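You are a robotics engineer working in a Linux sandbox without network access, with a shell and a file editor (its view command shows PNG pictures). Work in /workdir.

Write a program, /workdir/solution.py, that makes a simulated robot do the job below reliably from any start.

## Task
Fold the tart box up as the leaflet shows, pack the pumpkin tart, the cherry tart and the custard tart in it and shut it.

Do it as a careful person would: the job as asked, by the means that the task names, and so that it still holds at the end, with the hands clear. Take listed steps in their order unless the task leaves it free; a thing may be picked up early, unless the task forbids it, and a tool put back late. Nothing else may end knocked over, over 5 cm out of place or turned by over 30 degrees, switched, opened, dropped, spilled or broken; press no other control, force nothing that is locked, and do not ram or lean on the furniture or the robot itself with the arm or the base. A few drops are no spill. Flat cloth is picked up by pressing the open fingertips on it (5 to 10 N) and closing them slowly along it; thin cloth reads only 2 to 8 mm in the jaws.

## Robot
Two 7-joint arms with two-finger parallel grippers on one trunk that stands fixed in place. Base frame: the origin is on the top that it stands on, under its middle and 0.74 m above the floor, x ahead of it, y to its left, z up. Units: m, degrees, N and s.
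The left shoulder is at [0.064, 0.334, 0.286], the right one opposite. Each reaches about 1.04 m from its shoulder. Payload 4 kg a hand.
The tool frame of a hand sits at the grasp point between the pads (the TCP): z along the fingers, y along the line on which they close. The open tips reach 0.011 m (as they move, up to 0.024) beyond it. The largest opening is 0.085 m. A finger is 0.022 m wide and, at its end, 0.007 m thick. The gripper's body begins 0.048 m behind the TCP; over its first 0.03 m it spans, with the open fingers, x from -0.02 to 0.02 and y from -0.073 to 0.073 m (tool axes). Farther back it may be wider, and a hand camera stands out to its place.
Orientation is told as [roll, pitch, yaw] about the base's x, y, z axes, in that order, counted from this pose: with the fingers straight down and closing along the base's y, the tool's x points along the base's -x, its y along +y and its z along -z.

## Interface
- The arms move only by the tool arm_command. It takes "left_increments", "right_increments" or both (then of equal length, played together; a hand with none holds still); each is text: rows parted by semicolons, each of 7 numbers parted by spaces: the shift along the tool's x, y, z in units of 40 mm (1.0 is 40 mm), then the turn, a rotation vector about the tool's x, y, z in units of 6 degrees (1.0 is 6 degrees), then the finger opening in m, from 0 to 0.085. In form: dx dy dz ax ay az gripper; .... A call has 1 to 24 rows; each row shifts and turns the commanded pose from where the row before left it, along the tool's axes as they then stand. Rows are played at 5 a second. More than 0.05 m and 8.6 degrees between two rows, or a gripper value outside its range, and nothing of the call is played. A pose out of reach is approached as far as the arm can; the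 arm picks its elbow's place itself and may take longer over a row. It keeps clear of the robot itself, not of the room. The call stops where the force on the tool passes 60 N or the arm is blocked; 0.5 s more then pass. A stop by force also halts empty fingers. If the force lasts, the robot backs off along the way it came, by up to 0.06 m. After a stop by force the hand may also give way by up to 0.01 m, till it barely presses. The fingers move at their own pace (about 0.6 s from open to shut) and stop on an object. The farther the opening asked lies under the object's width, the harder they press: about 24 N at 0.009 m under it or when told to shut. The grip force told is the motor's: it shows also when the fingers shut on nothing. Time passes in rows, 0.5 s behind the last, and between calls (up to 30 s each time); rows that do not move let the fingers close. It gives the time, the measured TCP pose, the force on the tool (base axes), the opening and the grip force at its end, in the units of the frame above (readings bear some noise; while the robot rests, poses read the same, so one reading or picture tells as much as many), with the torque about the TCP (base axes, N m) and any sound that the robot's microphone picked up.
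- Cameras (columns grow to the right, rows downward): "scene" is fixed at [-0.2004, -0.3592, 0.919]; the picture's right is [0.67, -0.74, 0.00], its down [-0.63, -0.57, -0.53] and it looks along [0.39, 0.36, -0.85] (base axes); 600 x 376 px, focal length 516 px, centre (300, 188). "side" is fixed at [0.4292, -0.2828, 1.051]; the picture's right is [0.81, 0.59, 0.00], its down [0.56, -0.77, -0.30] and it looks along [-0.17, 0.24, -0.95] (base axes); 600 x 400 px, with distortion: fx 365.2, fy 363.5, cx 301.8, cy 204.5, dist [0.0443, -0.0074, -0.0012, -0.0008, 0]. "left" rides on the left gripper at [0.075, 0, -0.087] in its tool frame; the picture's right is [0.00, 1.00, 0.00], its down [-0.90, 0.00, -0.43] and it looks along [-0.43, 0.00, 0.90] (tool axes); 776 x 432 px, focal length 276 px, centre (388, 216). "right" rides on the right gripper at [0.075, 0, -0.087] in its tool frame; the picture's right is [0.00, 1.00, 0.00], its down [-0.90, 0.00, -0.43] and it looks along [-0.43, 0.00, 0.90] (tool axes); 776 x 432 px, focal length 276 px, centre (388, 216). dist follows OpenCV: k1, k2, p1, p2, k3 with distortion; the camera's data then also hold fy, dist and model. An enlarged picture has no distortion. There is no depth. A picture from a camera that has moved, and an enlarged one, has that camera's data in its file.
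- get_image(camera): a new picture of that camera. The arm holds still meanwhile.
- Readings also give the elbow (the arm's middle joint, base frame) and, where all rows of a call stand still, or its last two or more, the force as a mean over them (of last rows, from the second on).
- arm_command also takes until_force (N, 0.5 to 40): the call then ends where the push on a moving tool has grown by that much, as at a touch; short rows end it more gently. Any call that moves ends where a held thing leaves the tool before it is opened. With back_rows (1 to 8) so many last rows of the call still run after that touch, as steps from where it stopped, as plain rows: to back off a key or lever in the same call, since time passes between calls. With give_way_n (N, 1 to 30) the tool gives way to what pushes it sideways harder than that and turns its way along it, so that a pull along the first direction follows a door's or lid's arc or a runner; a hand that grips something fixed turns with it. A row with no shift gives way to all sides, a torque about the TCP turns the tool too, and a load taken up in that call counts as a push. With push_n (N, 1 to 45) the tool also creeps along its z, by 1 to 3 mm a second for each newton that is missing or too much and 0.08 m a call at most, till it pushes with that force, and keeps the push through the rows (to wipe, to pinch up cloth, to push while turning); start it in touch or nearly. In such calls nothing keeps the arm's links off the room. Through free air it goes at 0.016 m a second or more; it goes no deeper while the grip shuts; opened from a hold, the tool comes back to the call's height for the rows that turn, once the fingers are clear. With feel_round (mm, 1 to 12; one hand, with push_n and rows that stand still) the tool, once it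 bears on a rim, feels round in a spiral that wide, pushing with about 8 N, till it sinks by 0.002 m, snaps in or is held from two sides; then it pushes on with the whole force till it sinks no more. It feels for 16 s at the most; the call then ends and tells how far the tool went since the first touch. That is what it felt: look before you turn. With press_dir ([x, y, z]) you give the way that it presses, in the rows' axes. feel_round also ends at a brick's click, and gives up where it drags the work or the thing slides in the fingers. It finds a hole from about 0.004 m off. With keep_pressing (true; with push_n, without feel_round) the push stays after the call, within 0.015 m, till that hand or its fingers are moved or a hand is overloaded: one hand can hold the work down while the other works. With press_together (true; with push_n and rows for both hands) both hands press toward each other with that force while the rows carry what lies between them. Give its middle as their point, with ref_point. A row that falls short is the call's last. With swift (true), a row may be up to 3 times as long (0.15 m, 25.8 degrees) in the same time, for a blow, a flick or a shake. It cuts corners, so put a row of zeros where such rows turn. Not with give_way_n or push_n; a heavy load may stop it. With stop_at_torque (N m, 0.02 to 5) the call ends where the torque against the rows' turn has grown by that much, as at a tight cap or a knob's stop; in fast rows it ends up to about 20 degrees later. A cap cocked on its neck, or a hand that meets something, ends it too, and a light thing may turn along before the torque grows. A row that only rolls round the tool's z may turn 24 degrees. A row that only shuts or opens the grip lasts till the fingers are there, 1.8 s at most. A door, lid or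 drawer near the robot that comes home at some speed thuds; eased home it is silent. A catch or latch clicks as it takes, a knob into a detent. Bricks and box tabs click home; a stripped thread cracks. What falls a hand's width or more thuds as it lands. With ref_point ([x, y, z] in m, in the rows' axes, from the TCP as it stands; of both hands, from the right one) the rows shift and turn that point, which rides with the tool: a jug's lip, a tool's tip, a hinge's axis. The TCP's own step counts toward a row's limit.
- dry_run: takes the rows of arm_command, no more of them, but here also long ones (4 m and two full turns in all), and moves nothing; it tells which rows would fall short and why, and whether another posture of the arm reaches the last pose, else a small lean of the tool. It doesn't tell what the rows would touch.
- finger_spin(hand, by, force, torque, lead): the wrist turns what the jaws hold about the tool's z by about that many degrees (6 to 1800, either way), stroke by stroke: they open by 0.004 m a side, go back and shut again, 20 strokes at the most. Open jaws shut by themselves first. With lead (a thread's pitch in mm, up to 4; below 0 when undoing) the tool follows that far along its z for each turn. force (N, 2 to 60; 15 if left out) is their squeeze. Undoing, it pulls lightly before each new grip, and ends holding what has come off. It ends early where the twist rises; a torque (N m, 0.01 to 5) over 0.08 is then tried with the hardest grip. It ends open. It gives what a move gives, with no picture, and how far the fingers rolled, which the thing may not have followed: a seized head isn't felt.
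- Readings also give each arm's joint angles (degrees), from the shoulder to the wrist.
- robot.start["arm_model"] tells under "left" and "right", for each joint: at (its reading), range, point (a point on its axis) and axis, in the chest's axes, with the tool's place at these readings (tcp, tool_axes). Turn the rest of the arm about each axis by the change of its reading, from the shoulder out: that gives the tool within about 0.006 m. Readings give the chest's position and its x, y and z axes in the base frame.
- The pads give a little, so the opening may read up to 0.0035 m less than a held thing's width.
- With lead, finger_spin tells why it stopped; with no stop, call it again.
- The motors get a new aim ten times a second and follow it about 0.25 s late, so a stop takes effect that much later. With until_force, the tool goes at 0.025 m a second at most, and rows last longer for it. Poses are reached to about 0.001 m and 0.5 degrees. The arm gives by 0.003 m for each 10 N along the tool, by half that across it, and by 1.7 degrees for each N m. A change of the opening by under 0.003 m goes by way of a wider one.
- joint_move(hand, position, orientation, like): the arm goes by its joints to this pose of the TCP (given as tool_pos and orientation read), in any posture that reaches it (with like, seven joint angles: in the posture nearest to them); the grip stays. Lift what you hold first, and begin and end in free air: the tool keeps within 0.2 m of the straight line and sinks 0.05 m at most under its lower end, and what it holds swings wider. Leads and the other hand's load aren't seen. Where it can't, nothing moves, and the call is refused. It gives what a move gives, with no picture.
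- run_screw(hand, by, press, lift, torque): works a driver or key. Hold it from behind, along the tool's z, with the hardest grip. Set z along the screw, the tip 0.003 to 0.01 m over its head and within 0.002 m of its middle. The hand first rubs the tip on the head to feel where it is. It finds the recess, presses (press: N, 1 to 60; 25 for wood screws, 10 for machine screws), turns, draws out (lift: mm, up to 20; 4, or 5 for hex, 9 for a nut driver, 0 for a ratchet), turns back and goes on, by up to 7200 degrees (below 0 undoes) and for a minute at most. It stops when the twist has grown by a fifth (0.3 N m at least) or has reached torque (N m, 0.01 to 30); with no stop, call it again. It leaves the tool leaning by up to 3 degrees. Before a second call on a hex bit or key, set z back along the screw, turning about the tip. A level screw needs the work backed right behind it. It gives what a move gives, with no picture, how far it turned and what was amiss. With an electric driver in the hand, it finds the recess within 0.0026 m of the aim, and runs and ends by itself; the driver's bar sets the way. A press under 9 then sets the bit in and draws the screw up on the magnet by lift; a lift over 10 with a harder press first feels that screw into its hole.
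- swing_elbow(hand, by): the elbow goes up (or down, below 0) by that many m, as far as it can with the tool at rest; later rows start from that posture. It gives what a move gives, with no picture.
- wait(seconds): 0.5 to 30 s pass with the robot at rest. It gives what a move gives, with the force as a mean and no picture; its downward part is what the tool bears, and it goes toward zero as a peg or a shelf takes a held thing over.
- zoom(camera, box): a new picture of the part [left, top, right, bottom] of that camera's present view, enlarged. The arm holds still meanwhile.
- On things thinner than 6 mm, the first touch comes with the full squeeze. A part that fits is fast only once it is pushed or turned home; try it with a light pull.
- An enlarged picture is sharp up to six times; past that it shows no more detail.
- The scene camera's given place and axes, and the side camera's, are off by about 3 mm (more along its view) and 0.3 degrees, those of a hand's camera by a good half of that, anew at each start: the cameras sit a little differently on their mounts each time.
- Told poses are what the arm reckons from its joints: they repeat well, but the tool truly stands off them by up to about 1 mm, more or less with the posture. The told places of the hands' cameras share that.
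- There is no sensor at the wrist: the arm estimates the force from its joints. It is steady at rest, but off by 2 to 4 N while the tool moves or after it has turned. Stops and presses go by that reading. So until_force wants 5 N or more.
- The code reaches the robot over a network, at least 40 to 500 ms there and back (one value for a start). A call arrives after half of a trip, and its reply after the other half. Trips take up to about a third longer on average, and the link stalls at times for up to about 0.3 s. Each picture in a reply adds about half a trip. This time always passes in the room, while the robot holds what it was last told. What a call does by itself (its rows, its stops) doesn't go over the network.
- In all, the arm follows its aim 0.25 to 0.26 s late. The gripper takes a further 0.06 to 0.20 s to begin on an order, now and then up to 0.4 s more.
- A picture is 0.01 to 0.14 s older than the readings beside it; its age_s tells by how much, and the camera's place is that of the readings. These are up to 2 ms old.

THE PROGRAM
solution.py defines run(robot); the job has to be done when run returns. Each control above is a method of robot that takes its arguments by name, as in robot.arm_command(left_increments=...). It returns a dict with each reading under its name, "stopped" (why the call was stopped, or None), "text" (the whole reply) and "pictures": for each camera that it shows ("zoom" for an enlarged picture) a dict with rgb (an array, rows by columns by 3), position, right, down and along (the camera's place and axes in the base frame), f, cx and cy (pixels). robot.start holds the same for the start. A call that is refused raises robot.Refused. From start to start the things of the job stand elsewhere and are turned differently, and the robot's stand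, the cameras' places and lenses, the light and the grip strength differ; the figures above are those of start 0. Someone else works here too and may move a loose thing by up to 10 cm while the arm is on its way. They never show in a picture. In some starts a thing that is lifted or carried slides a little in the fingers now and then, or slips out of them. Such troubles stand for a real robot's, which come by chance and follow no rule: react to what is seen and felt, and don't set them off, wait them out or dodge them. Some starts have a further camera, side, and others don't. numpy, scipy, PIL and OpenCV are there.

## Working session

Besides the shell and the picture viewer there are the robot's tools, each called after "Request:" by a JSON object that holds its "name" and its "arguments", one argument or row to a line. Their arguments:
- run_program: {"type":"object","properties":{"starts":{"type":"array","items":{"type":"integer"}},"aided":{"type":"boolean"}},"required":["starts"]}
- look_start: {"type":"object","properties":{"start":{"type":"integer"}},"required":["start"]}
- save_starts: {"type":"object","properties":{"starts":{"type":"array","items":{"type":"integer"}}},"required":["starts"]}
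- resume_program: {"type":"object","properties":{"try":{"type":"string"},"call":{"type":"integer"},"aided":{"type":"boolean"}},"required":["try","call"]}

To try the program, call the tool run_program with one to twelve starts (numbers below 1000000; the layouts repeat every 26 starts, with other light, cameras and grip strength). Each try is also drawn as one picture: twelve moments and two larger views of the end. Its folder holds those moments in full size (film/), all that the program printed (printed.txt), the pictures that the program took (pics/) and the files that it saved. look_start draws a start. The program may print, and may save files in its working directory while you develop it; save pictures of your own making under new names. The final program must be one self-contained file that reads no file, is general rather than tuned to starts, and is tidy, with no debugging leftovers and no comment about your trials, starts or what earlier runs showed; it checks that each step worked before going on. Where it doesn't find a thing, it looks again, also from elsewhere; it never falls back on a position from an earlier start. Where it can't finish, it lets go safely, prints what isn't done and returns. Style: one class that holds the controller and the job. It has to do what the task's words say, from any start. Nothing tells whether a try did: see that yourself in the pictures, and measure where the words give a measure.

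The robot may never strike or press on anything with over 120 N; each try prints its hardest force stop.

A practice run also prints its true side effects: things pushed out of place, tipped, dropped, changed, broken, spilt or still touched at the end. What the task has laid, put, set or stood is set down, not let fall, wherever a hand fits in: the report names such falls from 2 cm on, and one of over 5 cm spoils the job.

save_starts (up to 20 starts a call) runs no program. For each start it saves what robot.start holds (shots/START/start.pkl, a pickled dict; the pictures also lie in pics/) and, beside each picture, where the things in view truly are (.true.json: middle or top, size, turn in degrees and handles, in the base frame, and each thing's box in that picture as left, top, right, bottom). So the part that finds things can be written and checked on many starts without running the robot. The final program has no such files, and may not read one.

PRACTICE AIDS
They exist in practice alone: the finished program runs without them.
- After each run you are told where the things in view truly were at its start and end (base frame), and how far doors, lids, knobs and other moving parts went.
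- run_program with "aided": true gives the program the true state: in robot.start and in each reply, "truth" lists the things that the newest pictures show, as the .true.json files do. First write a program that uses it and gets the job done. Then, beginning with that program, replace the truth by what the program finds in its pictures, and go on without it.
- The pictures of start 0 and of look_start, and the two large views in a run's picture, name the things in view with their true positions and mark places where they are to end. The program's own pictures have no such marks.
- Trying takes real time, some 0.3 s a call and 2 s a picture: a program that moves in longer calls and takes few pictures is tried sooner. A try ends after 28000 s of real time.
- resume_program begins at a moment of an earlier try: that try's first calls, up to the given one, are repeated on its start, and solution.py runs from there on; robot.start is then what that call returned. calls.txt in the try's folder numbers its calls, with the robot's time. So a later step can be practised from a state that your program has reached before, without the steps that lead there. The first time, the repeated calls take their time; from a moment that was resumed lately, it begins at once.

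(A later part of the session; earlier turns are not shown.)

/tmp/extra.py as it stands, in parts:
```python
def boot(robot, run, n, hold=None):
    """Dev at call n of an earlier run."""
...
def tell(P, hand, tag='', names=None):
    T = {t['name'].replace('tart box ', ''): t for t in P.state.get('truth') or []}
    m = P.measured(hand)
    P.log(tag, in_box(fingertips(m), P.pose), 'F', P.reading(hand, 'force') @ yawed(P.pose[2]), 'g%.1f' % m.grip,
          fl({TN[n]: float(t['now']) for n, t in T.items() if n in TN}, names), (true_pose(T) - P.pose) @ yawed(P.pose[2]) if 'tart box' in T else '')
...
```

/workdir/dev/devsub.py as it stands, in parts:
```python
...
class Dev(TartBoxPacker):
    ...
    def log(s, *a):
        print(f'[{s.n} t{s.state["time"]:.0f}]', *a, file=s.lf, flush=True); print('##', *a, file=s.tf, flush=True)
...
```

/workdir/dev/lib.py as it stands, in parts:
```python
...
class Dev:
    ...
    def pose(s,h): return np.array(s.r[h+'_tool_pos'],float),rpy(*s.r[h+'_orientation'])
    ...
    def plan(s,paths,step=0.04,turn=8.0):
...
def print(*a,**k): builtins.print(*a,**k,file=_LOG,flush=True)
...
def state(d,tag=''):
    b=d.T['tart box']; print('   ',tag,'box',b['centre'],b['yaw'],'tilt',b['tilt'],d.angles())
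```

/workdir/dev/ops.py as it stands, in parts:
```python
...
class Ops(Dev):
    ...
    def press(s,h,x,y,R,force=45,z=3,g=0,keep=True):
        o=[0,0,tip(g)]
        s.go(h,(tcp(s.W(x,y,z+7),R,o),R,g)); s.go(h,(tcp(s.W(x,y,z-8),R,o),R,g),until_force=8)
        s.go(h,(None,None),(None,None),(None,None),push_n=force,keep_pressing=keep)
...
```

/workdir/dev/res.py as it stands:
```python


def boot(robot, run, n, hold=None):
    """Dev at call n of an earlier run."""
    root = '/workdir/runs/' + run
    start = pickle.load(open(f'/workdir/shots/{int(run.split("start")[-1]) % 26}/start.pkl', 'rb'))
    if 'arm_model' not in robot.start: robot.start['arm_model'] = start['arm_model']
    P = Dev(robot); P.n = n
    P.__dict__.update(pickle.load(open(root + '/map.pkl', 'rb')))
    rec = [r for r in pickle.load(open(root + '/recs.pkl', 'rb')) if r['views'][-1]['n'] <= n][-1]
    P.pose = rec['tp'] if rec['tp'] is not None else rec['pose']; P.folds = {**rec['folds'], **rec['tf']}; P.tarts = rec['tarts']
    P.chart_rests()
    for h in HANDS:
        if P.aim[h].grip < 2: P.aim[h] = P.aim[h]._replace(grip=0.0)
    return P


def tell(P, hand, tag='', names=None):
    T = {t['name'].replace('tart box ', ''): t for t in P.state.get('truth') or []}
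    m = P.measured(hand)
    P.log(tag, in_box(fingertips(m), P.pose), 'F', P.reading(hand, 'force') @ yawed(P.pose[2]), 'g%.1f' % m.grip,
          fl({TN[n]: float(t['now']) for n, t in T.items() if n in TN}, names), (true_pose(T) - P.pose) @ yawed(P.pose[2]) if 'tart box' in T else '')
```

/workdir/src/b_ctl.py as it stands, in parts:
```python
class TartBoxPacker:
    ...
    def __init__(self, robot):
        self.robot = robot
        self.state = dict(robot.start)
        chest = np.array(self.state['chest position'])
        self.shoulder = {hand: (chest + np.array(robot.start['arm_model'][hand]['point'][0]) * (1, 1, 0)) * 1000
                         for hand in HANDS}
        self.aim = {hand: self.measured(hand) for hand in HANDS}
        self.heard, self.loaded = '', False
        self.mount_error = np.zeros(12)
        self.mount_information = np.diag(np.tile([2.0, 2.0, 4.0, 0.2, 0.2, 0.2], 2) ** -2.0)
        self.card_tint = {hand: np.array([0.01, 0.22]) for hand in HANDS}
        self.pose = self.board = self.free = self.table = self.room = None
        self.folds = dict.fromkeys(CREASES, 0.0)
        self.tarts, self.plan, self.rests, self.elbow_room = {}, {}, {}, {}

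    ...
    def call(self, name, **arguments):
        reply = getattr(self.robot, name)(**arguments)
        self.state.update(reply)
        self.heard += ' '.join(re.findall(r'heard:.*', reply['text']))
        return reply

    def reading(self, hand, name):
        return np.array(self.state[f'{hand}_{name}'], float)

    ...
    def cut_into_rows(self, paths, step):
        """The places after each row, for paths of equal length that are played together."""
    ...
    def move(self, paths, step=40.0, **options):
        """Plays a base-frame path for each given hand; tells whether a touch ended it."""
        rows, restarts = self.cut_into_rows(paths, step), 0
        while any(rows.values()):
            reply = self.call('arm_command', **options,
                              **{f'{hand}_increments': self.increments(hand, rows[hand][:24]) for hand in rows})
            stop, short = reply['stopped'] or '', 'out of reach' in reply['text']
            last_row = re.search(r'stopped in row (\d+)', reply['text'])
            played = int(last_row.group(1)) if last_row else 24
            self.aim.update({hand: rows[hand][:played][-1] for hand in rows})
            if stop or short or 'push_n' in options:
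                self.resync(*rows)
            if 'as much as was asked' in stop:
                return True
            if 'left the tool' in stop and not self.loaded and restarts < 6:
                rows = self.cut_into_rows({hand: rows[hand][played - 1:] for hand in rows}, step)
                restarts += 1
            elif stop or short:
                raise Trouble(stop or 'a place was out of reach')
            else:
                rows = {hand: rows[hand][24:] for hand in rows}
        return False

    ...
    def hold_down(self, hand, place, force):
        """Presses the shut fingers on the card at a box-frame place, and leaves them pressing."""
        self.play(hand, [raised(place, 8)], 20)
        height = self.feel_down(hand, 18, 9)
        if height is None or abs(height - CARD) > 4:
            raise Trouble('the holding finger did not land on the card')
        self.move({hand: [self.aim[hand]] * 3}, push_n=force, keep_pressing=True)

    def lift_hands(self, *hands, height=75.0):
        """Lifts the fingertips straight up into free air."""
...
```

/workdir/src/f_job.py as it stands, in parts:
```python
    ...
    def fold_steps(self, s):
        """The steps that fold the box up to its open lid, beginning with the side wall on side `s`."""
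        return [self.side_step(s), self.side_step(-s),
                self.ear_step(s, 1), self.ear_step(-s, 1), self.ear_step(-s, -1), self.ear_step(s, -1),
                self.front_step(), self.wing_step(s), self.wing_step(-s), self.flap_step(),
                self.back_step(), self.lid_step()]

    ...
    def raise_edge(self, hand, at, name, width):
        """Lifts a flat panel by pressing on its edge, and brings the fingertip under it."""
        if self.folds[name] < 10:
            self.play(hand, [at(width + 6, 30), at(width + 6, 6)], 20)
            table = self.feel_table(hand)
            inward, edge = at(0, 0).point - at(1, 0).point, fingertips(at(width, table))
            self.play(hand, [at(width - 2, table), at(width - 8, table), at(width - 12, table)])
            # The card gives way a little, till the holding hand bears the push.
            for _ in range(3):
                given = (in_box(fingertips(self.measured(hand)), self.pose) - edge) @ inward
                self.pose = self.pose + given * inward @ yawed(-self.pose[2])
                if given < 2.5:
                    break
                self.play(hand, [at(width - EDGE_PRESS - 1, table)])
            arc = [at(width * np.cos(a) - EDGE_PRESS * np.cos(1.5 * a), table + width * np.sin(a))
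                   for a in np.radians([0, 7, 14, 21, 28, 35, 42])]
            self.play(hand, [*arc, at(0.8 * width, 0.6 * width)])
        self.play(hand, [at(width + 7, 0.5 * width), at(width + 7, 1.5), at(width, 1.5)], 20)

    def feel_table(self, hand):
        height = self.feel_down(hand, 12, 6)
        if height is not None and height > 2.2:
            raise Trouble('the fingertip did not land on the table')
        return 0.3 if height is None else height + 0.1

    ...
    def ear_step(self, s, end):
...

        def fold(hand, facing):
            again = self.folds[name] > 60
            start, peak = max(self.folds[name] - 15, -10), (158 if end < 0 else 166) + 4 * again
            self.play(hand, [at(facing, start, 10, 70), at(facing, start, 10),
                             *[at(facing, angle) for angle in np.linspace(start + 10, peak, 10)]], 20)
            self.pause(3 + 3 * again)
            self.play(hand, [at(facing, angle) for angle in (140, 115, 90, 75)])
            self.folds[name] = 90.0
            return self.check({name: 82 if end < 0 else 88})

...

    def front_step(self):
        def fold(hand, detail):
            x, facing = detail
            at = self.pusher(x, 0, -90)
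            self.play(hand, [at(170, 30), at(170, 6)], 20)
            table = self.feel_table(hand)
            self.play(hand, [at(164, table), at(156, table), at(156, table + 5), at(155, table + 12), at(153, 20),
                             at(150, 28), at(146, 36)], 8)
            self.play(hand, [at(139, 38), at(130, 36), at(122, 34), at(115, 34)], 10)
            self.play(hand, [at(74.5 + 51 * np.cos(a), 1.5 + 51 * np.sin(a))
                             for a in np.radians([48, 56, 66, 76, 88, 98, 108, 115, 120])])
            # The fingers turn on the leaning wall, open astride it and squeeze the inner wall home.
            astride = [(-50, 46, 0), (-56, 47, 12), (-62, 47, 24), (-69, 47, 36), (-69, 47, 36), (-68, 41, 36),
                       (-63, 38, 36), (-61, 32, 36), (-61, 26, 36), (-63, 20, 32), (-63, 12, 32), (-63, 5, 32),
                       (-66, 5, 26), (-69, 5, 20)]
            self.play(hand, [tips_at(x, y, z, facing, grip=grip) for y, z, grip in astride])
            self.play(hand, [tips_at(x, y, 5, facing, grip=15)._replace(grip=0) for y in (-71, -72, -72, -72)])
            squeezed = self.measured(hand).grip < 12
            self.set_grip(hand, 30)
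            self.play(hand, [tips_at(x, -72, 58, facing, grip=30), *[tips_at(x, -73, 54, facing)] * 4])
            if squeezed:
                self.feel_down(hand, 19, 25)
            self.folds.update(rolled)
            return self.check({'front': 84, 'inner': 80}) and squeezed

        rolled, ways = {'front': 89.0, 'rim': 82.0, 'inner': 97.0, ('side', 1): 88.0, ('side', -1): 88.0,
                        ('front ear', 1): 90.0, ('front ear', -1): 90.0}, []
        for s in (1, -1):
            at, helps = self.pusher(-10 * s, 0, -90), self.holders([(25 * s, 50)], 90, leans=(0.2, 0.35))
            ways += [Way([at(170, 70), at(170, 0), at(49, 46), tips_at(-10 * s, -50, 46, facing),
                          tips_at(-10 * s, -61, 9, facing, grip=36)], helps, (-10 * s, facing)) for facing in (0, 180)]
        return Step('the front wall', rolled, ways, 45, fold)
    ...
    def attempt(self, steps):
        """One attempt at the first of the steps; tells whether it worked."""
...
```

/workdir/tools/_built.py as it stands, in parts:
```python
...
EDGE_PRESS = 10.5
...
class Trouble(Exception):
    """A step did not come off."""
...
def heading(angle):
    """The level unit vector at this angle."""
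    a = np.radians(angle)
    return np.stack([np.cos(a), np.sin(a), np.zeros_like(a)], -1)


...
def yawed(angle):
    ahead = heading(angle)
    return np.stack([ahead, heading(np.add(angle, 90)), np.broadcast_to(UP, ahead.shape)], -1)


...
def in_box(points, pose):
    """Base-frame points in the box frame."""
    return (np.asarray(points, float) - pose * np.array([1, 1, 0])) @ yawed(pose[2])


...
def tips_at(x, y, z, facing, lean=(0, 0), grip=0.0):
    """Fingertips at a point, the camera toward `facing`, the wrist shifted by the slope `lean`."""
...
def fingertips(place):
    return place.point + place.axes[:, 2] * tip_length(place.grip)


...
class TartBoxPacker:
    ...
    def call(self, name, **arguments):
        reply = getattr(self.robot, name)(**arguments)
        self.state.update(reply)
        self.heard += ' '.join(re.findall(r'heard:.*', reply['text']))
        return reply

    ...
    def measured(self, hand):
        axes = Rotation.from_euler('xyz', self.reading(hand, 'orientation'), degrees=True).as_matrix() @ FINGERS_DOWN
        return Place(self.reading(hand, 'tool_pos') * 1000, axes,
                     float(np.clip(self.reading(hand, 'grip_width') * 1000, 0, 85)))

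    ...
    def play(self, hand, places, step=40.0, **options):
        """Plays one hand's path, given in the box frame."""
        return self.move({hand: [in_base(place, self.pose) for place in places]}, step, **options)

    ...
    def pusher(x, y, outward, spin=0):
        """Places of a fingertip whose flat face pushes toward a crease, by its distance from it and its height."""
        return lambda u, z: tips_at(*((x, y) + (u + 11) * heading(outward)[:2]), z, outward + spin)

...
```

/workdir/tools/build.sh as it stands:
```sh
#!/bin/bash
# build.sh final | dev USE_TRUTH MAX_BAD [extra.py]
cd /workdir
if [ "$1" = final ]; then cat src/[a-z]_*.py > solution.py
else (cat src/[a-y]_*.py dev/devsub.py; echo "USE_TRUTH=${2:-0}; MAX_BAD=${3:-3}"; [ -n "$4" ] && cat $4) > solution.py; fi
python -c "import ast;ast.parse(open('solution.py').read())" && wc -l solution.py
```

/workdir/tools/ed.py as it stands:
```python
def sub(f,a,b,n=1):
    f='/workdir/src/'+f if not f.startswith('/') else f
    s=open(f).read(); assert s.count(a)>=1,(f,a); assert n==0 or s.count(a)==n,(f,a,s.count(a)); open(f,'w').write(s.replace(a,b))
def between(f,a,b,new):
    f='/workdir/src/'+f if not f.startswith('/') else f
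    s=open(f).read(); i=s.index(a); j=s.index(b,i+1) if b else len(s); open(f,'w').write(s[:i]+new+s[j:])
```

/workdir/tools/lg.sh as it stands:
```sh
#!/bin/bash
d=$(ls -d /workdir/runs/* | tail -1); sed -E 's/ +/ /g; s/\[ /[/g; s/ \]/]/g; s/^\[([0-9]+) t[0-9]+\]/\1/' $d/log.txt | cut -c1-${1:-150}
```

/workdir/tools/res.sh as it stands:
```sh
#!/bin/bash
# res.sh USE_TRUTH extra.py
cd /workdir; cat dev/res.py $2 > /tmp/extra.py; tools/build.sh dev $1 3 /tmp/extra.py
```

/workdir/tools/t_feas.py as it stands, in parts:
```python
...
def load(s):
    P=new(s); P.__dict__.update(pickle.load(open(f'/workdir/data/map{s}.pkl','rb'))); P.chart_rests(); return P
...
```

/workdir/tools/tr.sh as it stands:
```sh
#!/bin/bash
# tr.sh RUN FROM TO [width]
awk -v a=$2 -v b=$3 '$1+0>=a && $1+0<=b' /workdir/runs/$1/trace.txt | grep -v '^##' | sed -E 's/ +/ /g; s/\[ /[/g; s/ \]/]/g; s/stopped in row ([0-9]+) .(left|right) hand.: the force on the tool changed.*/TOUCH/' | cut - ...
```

Request:
{"name": "resume_program", "arguments": {
  "try": "048_start7",
  "call": 194,
  "aided": true
}}

```text
start 7: the program ran to its end; ended at 372 s after 29 calls; force stops 0; side effects: tart box is still touched; tart box front is still touched; tart box inner is still touched; picture: runs/051_start7/film.png
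truly, at the start (base frame, m): tart box middle [0.114, 0.179, 0.002], turned -132.0 degrees; pumpkin tart middle [0.299, 0.386, 0.019], turned -63.0 degrees; tart box inside top [0.116, 0.178, 0.003], turned -132.0 degrees; cherry tart middle [0.375, 0.425, 0.019], turned -63.0 degrees; custard tart middle [0.452, 0.464, 0.019], turned -63.0 degrees; tart box leaflet middle [0.461, -0.044, 0.133], turned -137.0 degrees; tart board middle [0.375, 0.425, 0.005], turned -63.0 degrees; tart box left lid wing middle [0.321, 0.123, 0.002], turned to 0.0 degrees (shut 90.0, open 0.0); tart box lid flap middle [0.321, -0.004, 0.002], turned to 0.0 degrees (shut 90.0, open 0.0); tart box lid middle [0.256, 0.054, 0.002], turned to 0.0 degrees (shut 90.0, open 0.0); tart box left back ear middle [0.256, 0.193, 0.002], turned to 0.0 degrees (shut 90.0, open 0.0); tart box back wall middle [0.187, 0.115, 0.002], turned to -0.0 degrees (shut 90.0, open 0.0); tart box right lid wing middle [0.195, -0.019, 0.002], turned to 0.0 degrees (shut 90.0, open 0.0); tart box right back ear middle [0.117, 0.037, 0.002], turned to 0.0 degrees (shut 90.0, open 0.0); tart box left side middle [0.184, 0.258, 0.002], turned to 0.0 degrees (shut 90.0, open 0.0); tart box right side middle [0.045, 0.101, 0.002], turned to 0.0 degrees (shut 90.0, open 0.0)
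truly, at the end (base frame, m): tart box middle [0.33, 0.16, 0.001], turned 121.0 degrees; pumpkin tart middle [0.299, 0.386, 0.019], turned -63.0 degrees; tart box inside top [0.328, 0.159, 0.003], turned 121.0 degrees; cherry tart middle [0.375, 0.425, 0.019], turned -63.0 degrees; custard tart middle [0.452, 0.464, 0.019], turned -63.0 degrees; tart box inner wall middle [0.39, 0.196, 0.025], turned to 110.3 degrees (shut 90.0, open 0.0); tart box front wall middle [0.396, 0.199, 0.022], turned to 90.4 degrees (shut 90.0, open 0.0); tart box wall top middle [0.393, 0.197, 0.044], turned to 69.8 degrees (shut 90.0, open 0.0); tart box right back ear middle [0.236, 0.176, 0.022], turned to 92.0 degrees (shut 90.0, open 0.0); tart box left front ear middle [0.423, 0.147, 0.023], turned to 89.8 degrees (shut 90.0, open 0.0); tart box back wall middle [0.246, 0.111, 0.002], turned to 0.6 degrees (shut 90.0, open 0.0); tart box right front ear middle [0.363, 0.248, 0.023], turned to 89.8 degrees (shut 90.0, open 0.0); tart box right side middle [0.287, 0.233, 0.022], turned to 88.0 degrees (shut 90.0, open 0.0); tart box left back ear middle [0.299, 0.071, 0.023], turned to 91.9 degrees (shut 90.0, open 0.0); tart box left side middle [0.373, 0.087, 0.022], turned to 88.0 degrees (shut 90.0, open 0.0); tart box lid middle [0.167, 0.064, 0.002], turned to -0.5 degrees (shut 90.0, open 0.0)
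truly, parts that move: tart box left lid wing turns from 90 (shut) to 0 (open) degrees: 0 at the start, 0 to 0 on the way, 0 at the end; tart box lid flap turns from 90 (shut) to 0 (open) degrees: 0 at the start, 0 to 0 on the way, 0 at the end; tart box lid turns from 90 (shut) to 0 (open) degrees: 0 at the start, -0.5 to 0 on the way, -0.5 at the end; tart box left back ear turns from 90 (shut) to 0 (open) degrees: 0 at the start, 0 to 91.9 on the way, 91.9 at the end; tart box back wall turns from 90 (shut) to 0 (open) degrees: -0 at the start, -0 to 0.6 on the way, 0.6 at the end; tart box right lid wing turns from 90 (shut) to 0 (open) degrees: 0 at the start, 0 to 0 on the way, 0 at the end; tart box right back ear turns from 90 (shut) to 0 (open) degrees: 0 at the start, 0 to 92 on the way, 92 at the end; tart box left side turns from 90 (shut) to 0 (open) degrees: 0 at the start, 0 to 91.9 on the way, 88 at the end
```

```bash
cd /workdir; tools/lg.sh | sed -E 's/ \[[^[]*$//'
```

```text
196 [115.9 -140.6 59.3] F [-0.8 0.7 -1.8] g0.0 front=0 rim=-0 inner=-0 s+=81 s-=74 fe+=87
197 [-114.5 -139.9 60.2] F [0.1 0.1 -3.6] g0.0 front=0 rim=-0 inner=-0 s+=81 s-=80 fe+=87 fe-=86
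203 [-10.4 -84.8 61.1] F [0.2 -3.9 -0.7] g0.0 front=66 rim=67 inner=7 s+=81 s-=80 fe+=87 fe-=86
204 [-10.2 -73.8 60.1] F [0.4 -2.8 0.7] g0.0 front=76 rim=66 inner=7 s+=81 s-=80 fe+=87 fe-=86
205 [-10.4 -69. 55.9] F [3. -2.3 3.9] g0.0 front=79 rim=70 inner=9 s+=81 s-=81 fe+=88 fe-=90
206 [-10.4 -66. 51.3] F [2.5 -1.7 7.] g0.0 front=81 rim=74 inner=13 s+=83 s-=83 fe+=92 fe-=94
207 [-10.3 -63.6 46.1] F [1.7 -0.8 6.9] g0.0 front=82 rim=80 inner=14 s+=86 s-=86 fe+=94 fe-=97
208 [-10.9 -53. 47.9] F [0.7 1.2 1.6] g0.0 front=83 rim=81 inner=9 s+=86 s-=85 fe+=95 fe-=97
209 [-11. -62.8 48.] F [0.1 1.8 2.8] g19.9 front=84 rim=81 inner=8 s+=86 s-=85 fe+=96 fe-=98
210 [-10.7 -69.6 48.4] F [0.5 2.3 2.7] g36.5 front=86 rim=79 inner=8 s+=86 s-=85 fe+=97 fe-=98
211 [-10.7 -67.8 43.4] F [0.9 0.7 4.6] g36.5 front=88 rim=82 inner=12 s+=87 s-=87 fe+=98 fe-=100
212 [-10.5 -65.4 39.1] F [2.4 0.5 5.1] g36.5 front=91 rim=86 inner=12 s+=89 s-=90 fe+=101 fe-=103
213 [-10.5 -64.4 34.7] F [2.3 0.5 5.7] g36.9 front=91 rim=90 inner=14 s+=91 s-=91 fe+=100 fe-=101
214 [-10.5 -64.1 30.6] F [3.9 -0.6 9.8] g38.0 front=91 rim=94 inner=18 s+=92 s-=92 fe+=99 fe-=99
216 [-10.6 -69. 21.9] F [1.4 -5.9 6.5] g27.2 front=91 rim=99 inner=37 s+=91 s-=91 fe+=92 fe-=92
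217 [-10.6 -65.7 14.1] F [1.4 -0.8 6.8] g34.4 front=91 rim=98 inner=38 s+=91 s-=91 fe+=92 fe-=92
219 [-10.7 -66.6 5.9] F [4.2 -0.9 3.9] g33.6 front=90 rim=97 inner=45 s+=91 s-=91 fe+=90 fe-=90
221 [-10.5 -68.3 5.3] F [2. -6. -2.1] g30.4 front=89 rim=43 inner=100 s+=85 s-=85 fe+=90 fe-=90
222 [-10.5 -71.4 5.1] F [-0.3 -4.2 -1.2] g25.3 front=89 rim=47 inner=107 s+=85 s-=85 fe+=90 fe-=90
223 [-10.5 -78.4 5.] F [1.1 -10.7 -3.2] g9.7 front=90 rim=70 inner=110 s+=88 s-=88 fe+=90 fe-=90
```

```bash
cd /workdir; tools/tr.sh 051_start7 212 224 230
```

```text
212 t358 go<<module> l [-10.5 -65.4 39.1] F[2.4 0.5 5.1] g36.5 el100 
213 t359 go<<module> l [-10.5 -64.4 34.7] F[2.3 0.5 5.7] g36.9 el100 
214 t360 go<<module> l [-10.5 -64.1 30.6] F[3.9 -0.6 9.8] g38.0 el99 
215 t361 go<<module> l [-10.8 -67.5 25.9] F[2.5 2.4 1.8] g33.3 el100 stopped in row 1 (left hand): the held thing left the tool; the commanded pose is now the measured one
216 t362 go<<module> l [-10.6 -69. 21.9] F[1.4 -5.9 6.5] g27.2 el99 
217 t364 go<<module> l [-10.6 -65.7 14.1] F[1.4 -0.8 6.8] g34.4 el97 
218 t365 go<<module> l [-10.1 -67.4 8.6] F[2.8 4. 0.1] g31.9 el94 stopped in row 1 (left hand): the held thing left the tool; the commanded pose is now the measured one
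219 t366 go<<module> l [-10.7 -66.6 5.9] F[4.2 -0.9 3.9] g33.6 el97 
220 t368 go<<module> l [-10.6 -69.1 4.7] F[1.7 -0.5 -0.5] g35.2 el97 stopped in row 1 (left hand): the held thing left the tool; the commanded pose is now the measured one
221 t369 go<<module> l [-10.5 -68.3 5.3] F[2. -6. -2.1] g30.4 el97 
222 t370 go<<module> l [-10.5 -71.4 5.1] F[-0.3 -4.2 -1.2] g25.3 el98 
223 t372 <module><_run_code l [-10.5 -78.4 5.] F[1.1 -10.7 -3.2] g9.7 el97 
```

```bash
cd /workdir; cat > dev/f1.py <<'E'
def run(robot):
    P = boot(robot, '048_start7', 212); hand = 'left'; x, facing = -10, 0
    N = ['front', 'rim', 'inner', ('side', 1), ('front ear', 1), ('front ear', -1)]
    P.call('get_image', camera='scene')
    h0 = fingertips(P.measured('right'))
    def go(places, step=40):
        for p in places:
            try: P.play(hand, [p], step)
            except Trouble as e: P.log(e); raise SystemExit
            tell(P, hand, (fingertips(P.measured('right')) - h0) @ yawed(P.pose[2]), N)
    at = P.pusher(x, 0, -90)
    def on(front, rim):
        a, b = np.radians([front, front + rim + 6])
        return at(75 + 41.3 * np.cos(a) + 32 * np.cos(b), 0.5 + 41.3 * np.sin(a) + 32 * np.sin(b))
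    try:
        P.play(hand, [at(130, 58)])
        go([on(*p) for p in ((42, 68), (52, 66), (62, 64), (72, 64), (74, 74), (75, 84), (76, 92))])
        astride = [(-53, 47, 0), (-63, 47, 20), (-70, 47, 35), (-68, 42, 35),
                       (-66, 37, 35), (-64, 32, 35), (-64, 20, 35), (-64, 5, 35)]
        go([tips_at(x, y, z, facing, grip=grip) for y, z, grip in astride], 9)
        P.play(hand, [tips_at(x, y, 5, facing, grip=15)._replace(grip=0) for y in (-66, -69, -71, -72, -72, -72)]); tell(P, hand, '', N)
    except SystemExit: pass
E
tools/res.sh 1 dev/f1.py
```

```text
1762 solution.py
```

Request:
{"name": "resume_program", "arguments": {
  "try": "048_start7",
  "call": 212,
  "aided": true
}}

```text
start 7: the program ran to its end; ended at 377 s after 18 calls; force stops 1, the hardest at 65 N; side effects: tart box is still touched; tart box roll is still touched; tart box inner is still touched; picture: runs/052_start7/film.png
truly, at the start (base frame, m): tart box middle [0.114, 0.179, 0.002], turned -132.0 degrees; pumpkin tart middle [0.299, 0.386, 0.019], turned -63.0 degrees; tart box inside top [0.116, 0.178, 0.003], turned -132.0 degrees; cherry tart middle [0.375, 0.425, 0.019], turned -63.0 degrees; custard tart middle [0.452, 0.464, 0.019], turned -63.0 degrees; tart box leaflet middle [0.461, -0.044, 0.133], turned -137.0 degrees; tart board middle [0.375, 0.425, 0.005], turned -63.0 degrees; tart box left lid wing middle [0.321, 0.123, 0.002], turned to 0.0 degrees (shut 90.0, open 0.0); tart box lid flap middle [0.321, -0.004, 0.002], turned to 0.0 degrees (shut 90.0, open 0.0); tart box lid middle [0.256, 0.054, 0.002], turned to 0.0 degrees (shut 90.0, open 0.0); tart box left back ear middle [0.256, 0.193, 0.002], turned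 to 0.0 degrees (shut 90.0, open 0.0); tart box back wall middle [0.187, 0.115, 0.002], turned to -0.0 degrees (shut 90.0, open 0.0); tart box right lid wing middle [0.195, -0.019, 0.002], turned to 0.0 degrees (shut 90.0, open 0.0); tart box right back ear middle [0.117, 0.037, 0.002], turned to 0.0 degrees (shut 90.0, open 0.0); tart box left side middle [0.184, 0.258, 0.002], turned to 0.0 degrees (shut 90.0, open 0.0); tart box right side middle [0.045, 0.101, 0.002], turned to 0.0 degrees (shut 90.0, open 0.0)
truly, at the end (base frame, m): tart box middle [0.321, 0.158, 0.001], turned 120.0 degrees; pumpkin tart middle [0.299, 0.386, 0.019], turned -63.0 degrees; tart box inside top [0.32, 0.157, 0.003], turned 120.0 degrees; cherry tart middle [0.375, 0.425, 0.019], turned -63.0 degrees; custard tart middle [0.452, 0.464, 0.019], turned -63.0 degrees; tart box front wall middle [0.387, 0.196, 0.022], turned to 90.8 degrees (shut 90.0, open 0.0); tart box wall top middle [0.384, 0.194, 0.044], turned to 68.3 degrees (shut 90.0, open 0.0); tart box inner wall middle [0.372, 0.187, 0.028], turned to 78.9 degrees (shut 90.0, open 0.0); tart box right back ear middle [0.227, 0.175, 0.023], turned to 91.9 degrees (shut 90.0, open 0.0); tart box left front ear middle [0.413, 0.142, 0.023], turned to 93.5 degrees (shut 90.0, open 0.0); tart box back wall middle [0.237, 0.109, 0.001], turned to 0.5 degrees (shut 90.0, open 0.0); tart box right front ear middle [0.353, 0.245, 0.023], turned to 93.5 degrees (shut 90.0, open 0.0); tart box right side middle [0.279, 0.231, 0.022], turned to 87.0 degrees (shut 90.0, open 0.0); tart box left back ear middle [0.289, 0.068, 0.023], turned to 91.7 degrees (shut 90.0, open 0.0); tart box left side middle [0.363, 0.084, 0.022], turned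 to 87.0 degrees (shut 90.0, open 0.0); tart box lid middle [0.157, 0.063, 0.002], turned to -0.4 degrees (shut 90.0, open 0.0)
truly, parts that move: tart box left lid wing turns from 90 (shut) to 0 (open) degrees: 0 at the start, 0 to 0 on the way, 0 at the end; tart box lid flap turns from 90 (shut) to 0 (open) degrees: 0 at the start, 0 to 0 on the way, 0 at the end; tart box lid turns from 90 (shut) to 0 (open) degrees: 0 at the start, -0.5 to 4.2 on the way, -0.4 at the end; tart box left back ear turns from 90 (shut) to 0 (open) degrees: 0 at the start, 0 to 91.9 on the way, 91.7 at the end; tart box back wall turns from 90 (shut) to 0 (open) degrees: -0 at the start, -0 to 4.8 on the way, 0.5 at the end; tart box right lid wing turns from 90 (shut) to 0 (open) degrees: 0 at the start, 0 to 0.2 on the way, 0.2 at the end; tart box right back ear turns from 90 (shut) to 0 (open) degrees: 0 at the start, 0 to 92 on the way, 91.9 at the end; tart box left side turns from 90 (shut) to 0 (open) degrees: 0 at the start, 0 to 92.4 on the way, 87 at the end
```

```bash
cd /workdir; tools/lg.sh
```

```text
215 [0.7 -1. -0.2] [-10.1 -102.7 57.2] F [0.1 -1.2 -0.5] g0.0 front=48 rim=45 inner=34 s+=81 fe+=87 fe-=86 [0.6 -1. -0.1]
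216 [0.9 -1.2 -0.2] [-9.9 -94. 60.3] F [0.8 -2.7 0.3] g0.0 front=55 rim=46 inner=34 s+=81 fe+=87 fe-=86 [0.5 -1.5 -0.1]
217 [1. -1.6 -0.2] [-9.9 -83.9 61.1] F [1.3 -1.8 1.1] g0.0 front=61 rim=49 inner=34 s+=81 fe+=87 fe-=86 [0.7 -1.6 -0.1]
218 [1.2 -1.8 -0.2] [-10.1 -73.5 59.5] F [0.2 -2.3 0.8] g0.0 front=66 rim=52 inner=36 s+=81 fe+=87 fe-=86 [0.8 -1.8 -0.1]
219 [1.3 -2.1 -0.2] [-10. -68.2 54.5] F [0.9 -0.1 2.2] g0.0 front=69 rim=57 inner=40 s+=81 fe+=87 fe-=86 [1.3 -2.1 -0.3]
220 [1.6 -2.2 -0.3] [-10. -65.7 50.3] F [2. 0.6 4.2] g0.0 front=71 rim=56 inner=46 s+=81 fe+=87 fe-=88 [1.3 -2.1 -0.3]
221 [1.6 -2.4 -0.3] [-10.1 -64.5 46.6] F [2.2 1. 7.6] g0.0 front=72 rim=54 inner=53 s+=82 fe+=86 fe-=90 [1.2 -2.3 -0.1]
222 [1.8 -3.1 -0.5] [-10. -53.6 47.2] F [2.5 1.2 1.7] g0.0 front=73 rim=59 inner=46 s+=82 fe+=88 fe-=91 [1.3 -2.9 -0.3]
223 [2. -3.4 -0.5] [-10.2 -61.9 47.9] F [0.8 4.4 3.] g20.3 front=72 rim=59 inner=47 s+=82 fe+=86 fe-=89 [1.6 -3.5 -0.3]
224 [2.1 -3.6 -0.4] [-10.2 -69.3 47.9] F [1. 2.9 1.9] g35.5 front=72 rim=59 inner=47 s+=82 fe+=86 fe-=89 [1.8 -3.6 -0.3]
225 [2.1 -3.7 -0.4] [-10.3 -69.5 45.2] F [1.7 1. 7.] g35.2 front=74 rim=61 inner=47 s+=84 fe+=88 fe-=91 [1.8 -3.6 -0.3]
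226 [2.2 -3.7 -0.4] [-10.3 -68.6 43.6] F [3.6 -1.4 17.7] g35.9 front=76 rim=62 inner=46 s+=84 fe+=91 fe-=94 [1.8 -3.6 -0.3]
227 [2.1 -3.8 -0.4] [-10.2 -67.7 40.8] F [3.8 -2. 17.6] g38.4 front=87 rim=68 inner=37 s+=86 fe+=95 fe-=99 [1.8 -3.6 -0.3]
228 [2.2 -3.9 -0.4] [-10.4 -74.7 30.4] F [5.2 -11.3 20.4] g44.8 front=91 rim=65 inner=68 s+=86 fe+=95 fe-=95 [1.8 -3.6 -0.3]
229 [2.3 -3.8 -0.4] [-10.7 -74.8 14.7] F [2.7 -13.6 12.2] g59.3 front=91 rim=66 inner=80 s+=87 fe+=94 fe-=94 [1.8 -3.6 -0.3]
230 [-10.4 -75.1 12.8] F [0. -1.2 5.8] g60.0 front=91 rim=68 inner=79 s+=87 fe+=94 fe-=94 [2. -3.7 -0.4]
```

```bash
cd /workdir
cat > /tmp/p.py <<'E'
import sys; sys.path.insert(0,'tools')
from ed import *
sub('b_ctl.py', "self.heard, self.loaded = '', False", "self.heard, self.loaded, self.holder = '', False, None")
sub('b_ctl.py', """        reply = getattr(self.robot, name)(**arguments)
        self.state.update(reply)
""", """        reply = getattr(self.robot, name)(**arguments)
        before = self.holder and fingertips(self.measured(self.holder))
        self.state.update(reply)
        if self.holder:
            # The card creeps along with the finger that holds it down.
            self.pose = self.pose + (fingertips(self.measured(self.holder)) - before) * (1, 1, 0)
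""")
sub('b_ctl.py', """        rows, restarts = self.cut_into_rows(paths, step), 0
""", """        rows, restarts = self.cut_into_rows(paths, step), 0
        if self.holder in paths:
            self.holder = None
""")
sub('b_ctl.py', """push_n=force, keep_pressing=True)
""", """push_n=force, keep_pressing=True)
        self.holder = hand
""")
sub('b_ctl.py', """            if 'left the tool' in stop and not self.loaded and restarts < 6:
""", """            blocked_by_nothing = 'blocked' in stop and all(np.linalg.norm(self.reading(hand, 'force')) < 8 for hand in rows)
            if (blocked_by_nothing or 'left the tool' in stop and not self.loaded) and restarts < 8:
""")
between('f_job.py', "            inward, edge = at(0, 0).point", "            arc = [at(width * np.cos(a)", """            inward, edge = at(0, 0).point - at(1, 0).point, fingertips(at(width, table))
            # The card gives way a little, till the holding hand bears the push.
            for presses in ((2, 8, 12), *[(EDGE_PRESS + 1,)] * 3):
                before = self.pose
                self.play(hand, [at(width - press, table) for press in presses])
                slipped = (in_box(fingertips(self.measured(hand)), self.pose) - edge) @ inward
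                self.pose = self.pose + slipped * inward @ yawed(-self.pose[2])
                if in_box(self.pose * (1, 1, 0), before) @ inward < 2.5:
                    break
""")
sub('f_job.py', """            self.play(hand, [at(facing, angle) for angle in (140, 115, 90, 75)])
""", """            self.play(hand, [at(facing, angle) for angle in (140, 115, 90, 75)] + (nudge(facing) if end < 0 else []))
""")
sub('f_job.py', """        def fold(hand, facing):
            again = self.folds[name] > 60
""", """        def nudge(facing):
            # Folding its ears leaves the wall leaning out, and the ears' tips in the front wall's way.
            half = 11 * abs(heading(facing)[0]) + 10 * abs(heading(facing)[1])
            return [at(facing, 75, 4, 30)] + [tips_at(s * (x + half), y, 30, facing)
                                              for x, y in ((102, -96), (102, -60), (83.5, -60), (83.5, -60), (100, -60))]

        def fold(hand, facing):
            again = self.folds[name] > 60
""")
between('f_job.py', "    def front_step(self):", "            squeezed = self.measured(hand).grip < 12", """    def front_step(self):
        def on_inner(front, rim):
            a, b = np.radians([front, front + rim + 6])
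            return 76.5 + 41.3 * np.cos(a) + 32 * np.cos(b), 0.5 + 41.3 * np.sin(a) + 32 * np.sin(b)

        def fold(hand, detail):
            x, facing = detail
            at = self.pusher(x, 0, -90)
            self.play(hand, [at(170, 30), at(170, 6)], 20)
            table = self.feel_table(hand)
            self.play(hand, [at(164, table), at(157, table), at(157, table + 5), at(156, table + 12), at(154, 20),
                             at(151, 28), at(147, 36)], 8)
            self.play(hand, [at(139, 38), at(130, 36), at(122, 34)], 10)
            # The inner wall is kept high till the front wall stands, lest it drag the ears along.
            self.play(hand, [at(*on_inner(*p)) for p in ((12, 74), (22, 72), (32, 70), (42, 68), (52, 66), (62, 64),
                                                         (74, 64), (77, 74), (78, 84), (79, 92))])
            # The fingers turn on the inner wall, open astride it and squeeze it home.
            self.play(hand, [tips_at(x, y, 47, facing, grip=grip) for y, grip in ((-53, 0), (-64, 20), (-74, 40), (-74, 40))])
            if self.play(hand, [tips_at(x, y, z, facing, grip=grip) for y, z, grip in (
                    (-74, 39, 40), (-68, 36, 40), (-63, 32, 35), (-63, 5, 35))], 9, until_force=35):
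                raise Trouble('the fingers did not come down astride the wall')
            self.play(hand, [tips_at(x, y, 5, facing, grip=grip) for y, grip in ((-66, 27), (-69, 20))]
                      + [tips_at(x, y, 5, facing, grip=15)._replace(grip=0) for y in (-71, -72, -72, -72)])
""")
E
python /tmp/p.py; cat tools/ed.py; sed -n '/def front_step/,/^    def wing_step/p' src/f_job.py | tail -22
cat > dev/f1.py <<'E'
def run(robot):
    P = boot(robot, RUN, CALL)
    N = ['front', 'rim', 'inner', ('side', 1), ('front ear', 1), ('front ear', -1)]
    P.call('get_image', camera='scene')
    play = P.play
    def played(hand, places, *a, **k):
        r = play(hand, places, *a, **k); tell(P, hand, '', N); return r
    P.play = played
    steps = P.fold_steps(1); steps = [s for s in steps if s.name in STEPS]
    try:
        for s in steps:
            P.plan[s.name] = P.pose, []; P.log(P.attempt([s]))
    except Trouble: pass
E
(cat dev/f1.py; echo "RUN,CALL,STEPS='048_start7',204,['the front wall']") > /tmp/x.py; tools/res.sh 1 /tmp/x.py
```

```text
def sub(f,a,b,n=1):
    f='/workdir/src/'+f if not f.startswith('/') else f
    s=open(f).read(); assert s.count(a)>=1,(f,a); assert n==0 or s.count(a)==n,(f,a,s.count(a)); open(f,'w').write(s.replace(a,b))
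def between(f,a,b,new):
    f='/workdir/src/'+f if not f.startswith('/') else f
    s=open(f).read(); i=s.index(a); j=s.index(b,i+1) if b else len(s); open(f,'w').write(s[:i]+new+s[j:])
            if self.play(hand, [tips_at(x, y, z, facing, grip=grip) for y, z, grip in (
                    (-74, 39, 40), (-68, 36, 40), (-63, 32, 35), (-63, 5, 35))], 9, until_force=35):
                raise Trouble('the fingers did not come down astride the wall')
            self.play(hand, [tips_at(x, y, 5, facing, grip=grip) for y, grip in ((-66, 27), (-69, 20))]
                      + [tips_at(x, y, 5, facing, grip=15)._replace(grip=0) for y in (-71, -72, -72, -72)])
            squeezed = self.measured(hand).grip < 12
            self.set_grip(hand, 30)
            self.play(hand, [tips_at(x, -72, 58, facing, grip=30), *[tips_at(x, -73, 54, facing)] * 4])
            if squeezed:
                self.feel_down(hand, 19, 25)
            self.folds.update(rolled)
            return self.check({'front': 84, 'inner': 80}) and squeezed

        rolled, ways = {'front': 89.0, 'rim': 82.0, 'inner': 97.0, ('side', 1): 88.0, ('side', -1): 88.0,
                        ('front ear', 1): 90.0, ('front ear', -1): 90.0}, []
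        for s in (1, -1):
            at, helps = self.pusher(-10 * s, 0, -90), self.holders([(25 * s, 50)], 90, leans=(0.2, 0.35))
            ways += [Way([at(170, 70), at(170, 0), at(49, 46), tips_at(-10 * s, -50, 46, facing),
                          tips_at(-10 * s, -61, 9, facing, grip=36)], helps, (-10 * s, facing)) for facing in (0, 180)]
        return Step('the front wall', rolled, ways, 45, fold)

    def wing_step(self, s):
1774 solution.py
```

Request:
{"name": "resume_program", "arguments": {
  "try": "048_start7",
  "call": 204,
  "aided": true
}}

```text
start 7: the program ran to its end; ended at 381 s after 23 calls; force stops 1, the hardest at 65 N; side effects: none; picture: runs/053_start7/film.png
truly, at the start (base frame, m): tart box middle [0.114, 0.179, 0.002], turned -132.0 degrees; pumpkin tart middle [0.299, 0.386, 0.019], turned -63.0 degrees; tart box inside top [0.116, 0.178, 0.003], turned -132.0 degrees; cherry tart middle [0.375, 0.425, 0.019], turned -63.0 degrees; custard tart middle [0.452, 0.464, 0.019], turned -63.0 degrees; tart box leaflet middle [0.461, -0.044, 0.133], turned -137.0 degrees; tart board middle [0.375, 0.425, 0.005], turned -63.0 degrees; tart box left lid wing middle [0.321, 0.123, 0.002], turned to 0.0 degrees (shut 90.0, open 0.0); tart box lid flap middle [0.321, -0.004, 0.002], turned to 0.0 degrees (shut 90.0, open 0.0); tart box lid middle [0.256, 0.054, 0.002], turned to 0.0 degrees (shut 90.0, open 0.0); tart box left back ear middle [0.256, 0.193, 0.002], turned to 0.0 degrees (shut 90.0, open 0.0); tart box back wall middle [0.187, 0.115, 0.002], turned to -0.0 degrees (shut 90.0, open 0.0); tart box right lid wing middle [0.195, -0.019, 0.002], turned to 0.0 degrees (shut 90.0, open 0.0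); tart box right back ear middle [0.117, 0.037, 0.002], turned to 0.0 degrees (shut 90.0, open 0.0); tart box left side middle [0.184, 0.258, 0.002], turned to 0.0 degrees (shut 90.0, open 0.0); tart box right side middle [0.045, 0.101, 0.002], turned to 0.0 degrees (shut 90.0, open 0.0)
truly, at the end (base frame, m): tart box middle [0.321, 0.157, 0.002], turned 120.0 degrees; pumpkin tart middle [0.299, 0.386, 0.019], turned -63.0 degrees; tart box inside top [0.32, 0.156, 0.003], turned 120.0 degrees; cherry tart middle [0.375, 0.425, 0.019], turned -63.0 degrees; tart box wall top middle [0.385, 0.194, 0.043], turned to 81.7 degrees (shut 90.0, open 0.0); tart box right back ear middle [0.228, 0.173, 0.022], turned to 91.9 degrees (shut 90.0, open 0.0); tart box inner wall middle [0.382, 0.192, 0.023], turned to 97.2 degrees (shut 90.0, open 0.0); tart box front wall middle [0.388, 0.196, 0.022], turned to 89.3 degrees (shut 90.0, open 0.0); tart box back wall middle [0.237, 0.108, 0.002], turned to 0.1 degrees (shut 90.0, open 0.0); tart box left front ear middle [0.415, 0.143, 0.023], turned to 89.5 degrees (shut 90.0, open 0.0); tart box right side middle [0.279, 0.23, 0.022], turned to 88.5 degrees (shut 90.0, open 0.0); tart box left back ear middle [0.29, 0.068, 0.022], turned to 91.7 degrees (shut 90.0, open 0.0); tart box right front ear middle [0.355, 0.245, 0.023], turned to 89.5 degrees (shut 90.0, open 0.0); tart box left side middle [0.364, 0.084, 0.022], turned to 88.5 degrees (shut 90.0, open 0.0); tart box lid middle [0.158, 0.061, 0.002], turned to -0.1 degrees (shut 90.0, open 0.0); tart box right lid wing middle [0.108, 0.142, 0.002], turned to 0.2 degrees (shut 90.0, open 0.0)
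truly, parts that move: tart box left lid wing turns from 90 (shut) to 0 (open) degrees: 0 at the start, 0 to 0 on the way, 0 at the end; tart box lid flap turns from 90 (shut) to 0 (open) degrees: 0 at the start, 0 to 0 on the way, 0 at the end; tart box lid turns from 90 (shut) to 0 (open) degrees: 0 at the start, -0.5 to 4.2 on the way, -0.1 at the end; tart box left back ear turns from 90 (shut) to 0 (open) degrees: 0 at the start, 0 to 91.9 on the way, 91.7 at the end; tart box back wall turns from 90 (shut) to 0 (open) degrees: -0 at the start, -0 to 4.8 on the way, 0.1 at the end; tart box right lid wing turns from 90 (shut) to 0 (open) degrees: 0 at the start, 0 to 0.2 on the way, 0.2 at the end; tart box right back ear turns from 90 (shut) to 0 (open) degrees: 0 at the start, 0 to 92 on the way, 91.9 at the end; tart box left side turns from 90 (shut) to 0 (open) degrees: 0 at the start, 0 to 92.4 on the way, 88.5 at the end
```

```bash
cd /workdir; tools/lg.sh
```

```text
205 STEP the front wall
205 way left 0 2 slack 15
208 look mv[0. 0. 0.] err[-0.5 -0.4 -0.1] a0.78>0.78 d1.4 
209 [24.3 50.4 10.5] F [0.9 -0.1 -0.2] g0.0 front=49 rim=45 inner=34 s+=82 fe+=87 fe-=86 [0. 0. -0.]
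213 look mv[1.6 3.6 -0.1] err[-0.4 -0.3 0.1] s+=4 fe+=-4 a0.64>0.67 d1.5 
214 [-10.9 -179.8 6.1] F [0.1 -0.3 0.3] g0.0 front=48 rim=45 inner=34 s+=81 fe+=87 fe-=86 [0.1 0.2 -0.]
216 [-10.7 -156.9 36.1] F [-0.3 0.2 -1.4] g0.0 front=48 rim=45 inner=34 s+=81 fe+=87 fe-=86 [-0.5 0.8 -0.1]
217 [-10.2 -133. 34.1] F [0.3 -0.2 -0.5] g0.0 front=48 rim=45 inner=34 s+=81 fe+=87 fe-=86 [-0.3 0.4 -0.1]
218 [-9.9 -63.6 46.] F [1.7 0.3 10.2] g0.0 front=74 rim=57 inner=50 s+=83 fe+=87 fe-=90 [-0.3 0.5 -0.1]
219 [-10.5 -72.2 47.1] F [0.2 5. 2.5] g40.5 front=72 rim=59 inner=47 s+=83 fe+=86 fe-=88 [-0.3 0.6 -0.1]
220 [-9.7 -62.3 4.7] F [-0.4 0.7 3.3] g35.5 front=87 rim=78 inner=63 s+=88 fe+=89 fe-=89 [-0.3 0.8 -0.1]
221 [-10. -73.1 3.1] F [1.3 -3.2 0.6] g9.1 front=90 rim=70 inner=110 s+=88 fe+=90 fe-=90 [-0.3 0.2 -0.1]
223 [-10.3 -72.8 53.9] F [1.1 -0.9 0.] g0.0 front=90 rim=71 inner=108 s+=88 fe+=90 fe-=90 [-0.8 0.1 -0.1]
224 heard heard: click, click | stopped in row 1 (left hand): the forc
227 look mv[-0.4 -3.7 0.1] err[-0.3 -0. -0.1] inner=14 a0.64>0.58 d1.1 | true front=89 inner=97 
227 True
```

```bash
cd /workdir; python tools/brief.py 048_start22 | cut -c1-700; grep -n -E 'meet|blocked' runs/048_start22/trace.txt | cut -c1-330
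```

```text
== 048_start22
11 t19 left side wall: plan33.8 wr4.11/10 s-=82
30 t89 right side wall: shift wl1.6/18 TROUBLE stopped in row 1 (left hand): arm was blocked (hand on something outside); commanded pose is now measured one move<play<raise_edge<fold@53 s+=0
56 t130 right side wall: wl1.6/18 mv[6.7,-2.7,-1.0] ferr(s+=-21)@76 s+=80
76 t172 left back ear: shift wr0.4/8 TROUBLE a place was out of reach move<play<fold@100 mv[-12.0,5.8,4.1] be-=68
103 t228 left back ear: wr2.4/4 TROUBLE a place was out of reach move<travel@104 be-=68
107 t234 left back ear: wr2.4/4 TROUBLE a place was out of reach move<play<fold@116 gave up END s+=80 s-=78 be-=68 real 566 elbow -0.357
49:53 t129 raise_edge<fold l [142.2 -49.1  -1.2] F[-0.9 -0.8  0.5] g0.0 el103 stopped in row 1 (left hand): the arm was blocked (hand on something outside); the commanded pose is now the measured one
50:## TROUBLE stopped in row 1 (left hand): the arm was blocked (hand on something outside); the commanded pose is now the measured one move<play<raise_edge<fold
94:100 t227 fold r [-54.4  62.7  14.1] F[-1.5  3.  -1.2] g0.0 el157 right hand out of reach, approached as far as the arm can: row 13 (row 13: the arm would meet the other arm; short by 0.006 m and 0.0 degrees)
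100:104 t233 travel l [ 48.5 -42.3  74. ] F[-1.6 -0.   1.3] g0.0 el90 r [-73.9  86.4  73.2] F[-0.  -0.4  0.2] g0.0 el248 right hand out of reach, approached as far as the arm can: row 4 (row 4: the arm would meet the other arm; short by 0.016 m and 8.0 degrees)
112:116 t249 fold r [-53.3  73.5  14.1] F[-1.5  3.6 -0.6] g0.0 el314 right hand out of reach, approached as far as the arm can: row 12 (row 12: the arm would meet the other arm; short by 0.003 m and 0.0 degrees)
```

```bash
cd /workdir; python - <<'E'
import pickle,numpy as np
np.set_printoptions(precision=3,suppress=True,linewidth=200)
s=pickle.load(open('shots/0/start.pkl','rb'))
m=s['arm_model']['left']
for k,v in m.items(): print(k,np.array(v).round(3).tolist())
E
grep -h -o -E 'el[0-9]+' runs/048_start0/trace.txt | sed 's/el//' | python -c "
import sys,numpy as np
a=np.array([int(l) for l in sys.stdin]);print(np.percentile(a,[25,50,75,90,100]))"; for s in 0 1 7 22; do awk '{for(i=1;i<=NF;i++) if($i=="l"||$i=="r") h=$i; else if($i ~ /^el[0-9]+/){v=substr($i,3)+0; if(v-p[h]>60||p[h]-v>60) printf "%s:%s%d>%d(%s) ",$1,h,p[h],v,substr($3,1,12); p[h]=v}} END{print ""}' runs/048_start$s/trace.txt; done
```

```text
at [41.82, 19.03, -2.4, 88.7, 0.87, 72.15, 135.64]
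range [[-175.0, 175.0], [-126.0, 126.0], [-175.0, 175.0], [2.0, 145.0], [-175.0, 175.0], [-117.0, 117.0], [-175.0, 175.0]]
point [[0.06, 0.33, -0.128], [0.064, 0.334, 0.0], [0.119, 0.293, 0.199], [0.166, 0.243, 0.398], [0.303, 0.099, 0.335], [0.375, 0.029, 0.302], [0.376, 0.028, 0.135]]
axis [[0.0, 0.0, -1.0], [0.667, 0.745, 0.0], [0.243, -0.217, 0.945], [0.696, 0.718, -0.014], [0.681, -0.666, -0.304], [0.699, 0.715, 0.001], [0.002, -0.001, -1.0]]
[ 20.   37.5 100.  190.9 270. ]
12:r9>104(travel<trave) 39:r96>33(travel) 58:r35>126(travel) 77:r124>24(travel) 91:r23>178(travel) 107:r225>56(travel) 122:r56>231(travel) 137:r265>86(travel<trave) 162:r22>100(fold) 172:r99>233(travel) 208:r238>84(travel<trave) 219:r128>200(travel) 239:l5>89(travel) 259:r134>7(travel) 261:l90>16(travel) 267:l40>162(fold) 269:l162>64(fold) 
14:r8>71(travel<trave) 107:l135>9(travel) 125:l59>122(travel) 139:l133>3(travel) 161:l9>152(travel) 211:l146>8(travel<trave) 307:l60>134(carry<set_ta) 315:l133>31(travel<trave) 
108:l3>70(travel<trave) 119:l116>13(travel) 161:l35>145(travel<trave) 173:l145>79(travel) 200:l29>99(fold) 218:l36>104(fold) 225:l111>49(travel) 238:l43>111(fold) 246:l119>57(travel) 259:l50>126(fold) 
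12:r11>116(travel) 31:r115>211(travel<trave) 37:r205>105(carry<shift_) 43:l3>112(travel) 77:l116>4(travel<trave) 78:r109>222(travel<trave) 89:r192>17(travel) 91:l4>102(travel) 92:r48>121(travel) 104:r153>248(travel) 116:r218>314(fold) Traceback (most recent call last):
  File "<stdin>", line 5, in <module>
numpy._core._exceptions._UFuncOutputCastingError: Cannot cast ufunc 'multiply' output from dtype('float64') to dtype('bool') with casting rule 'same_kind'
```

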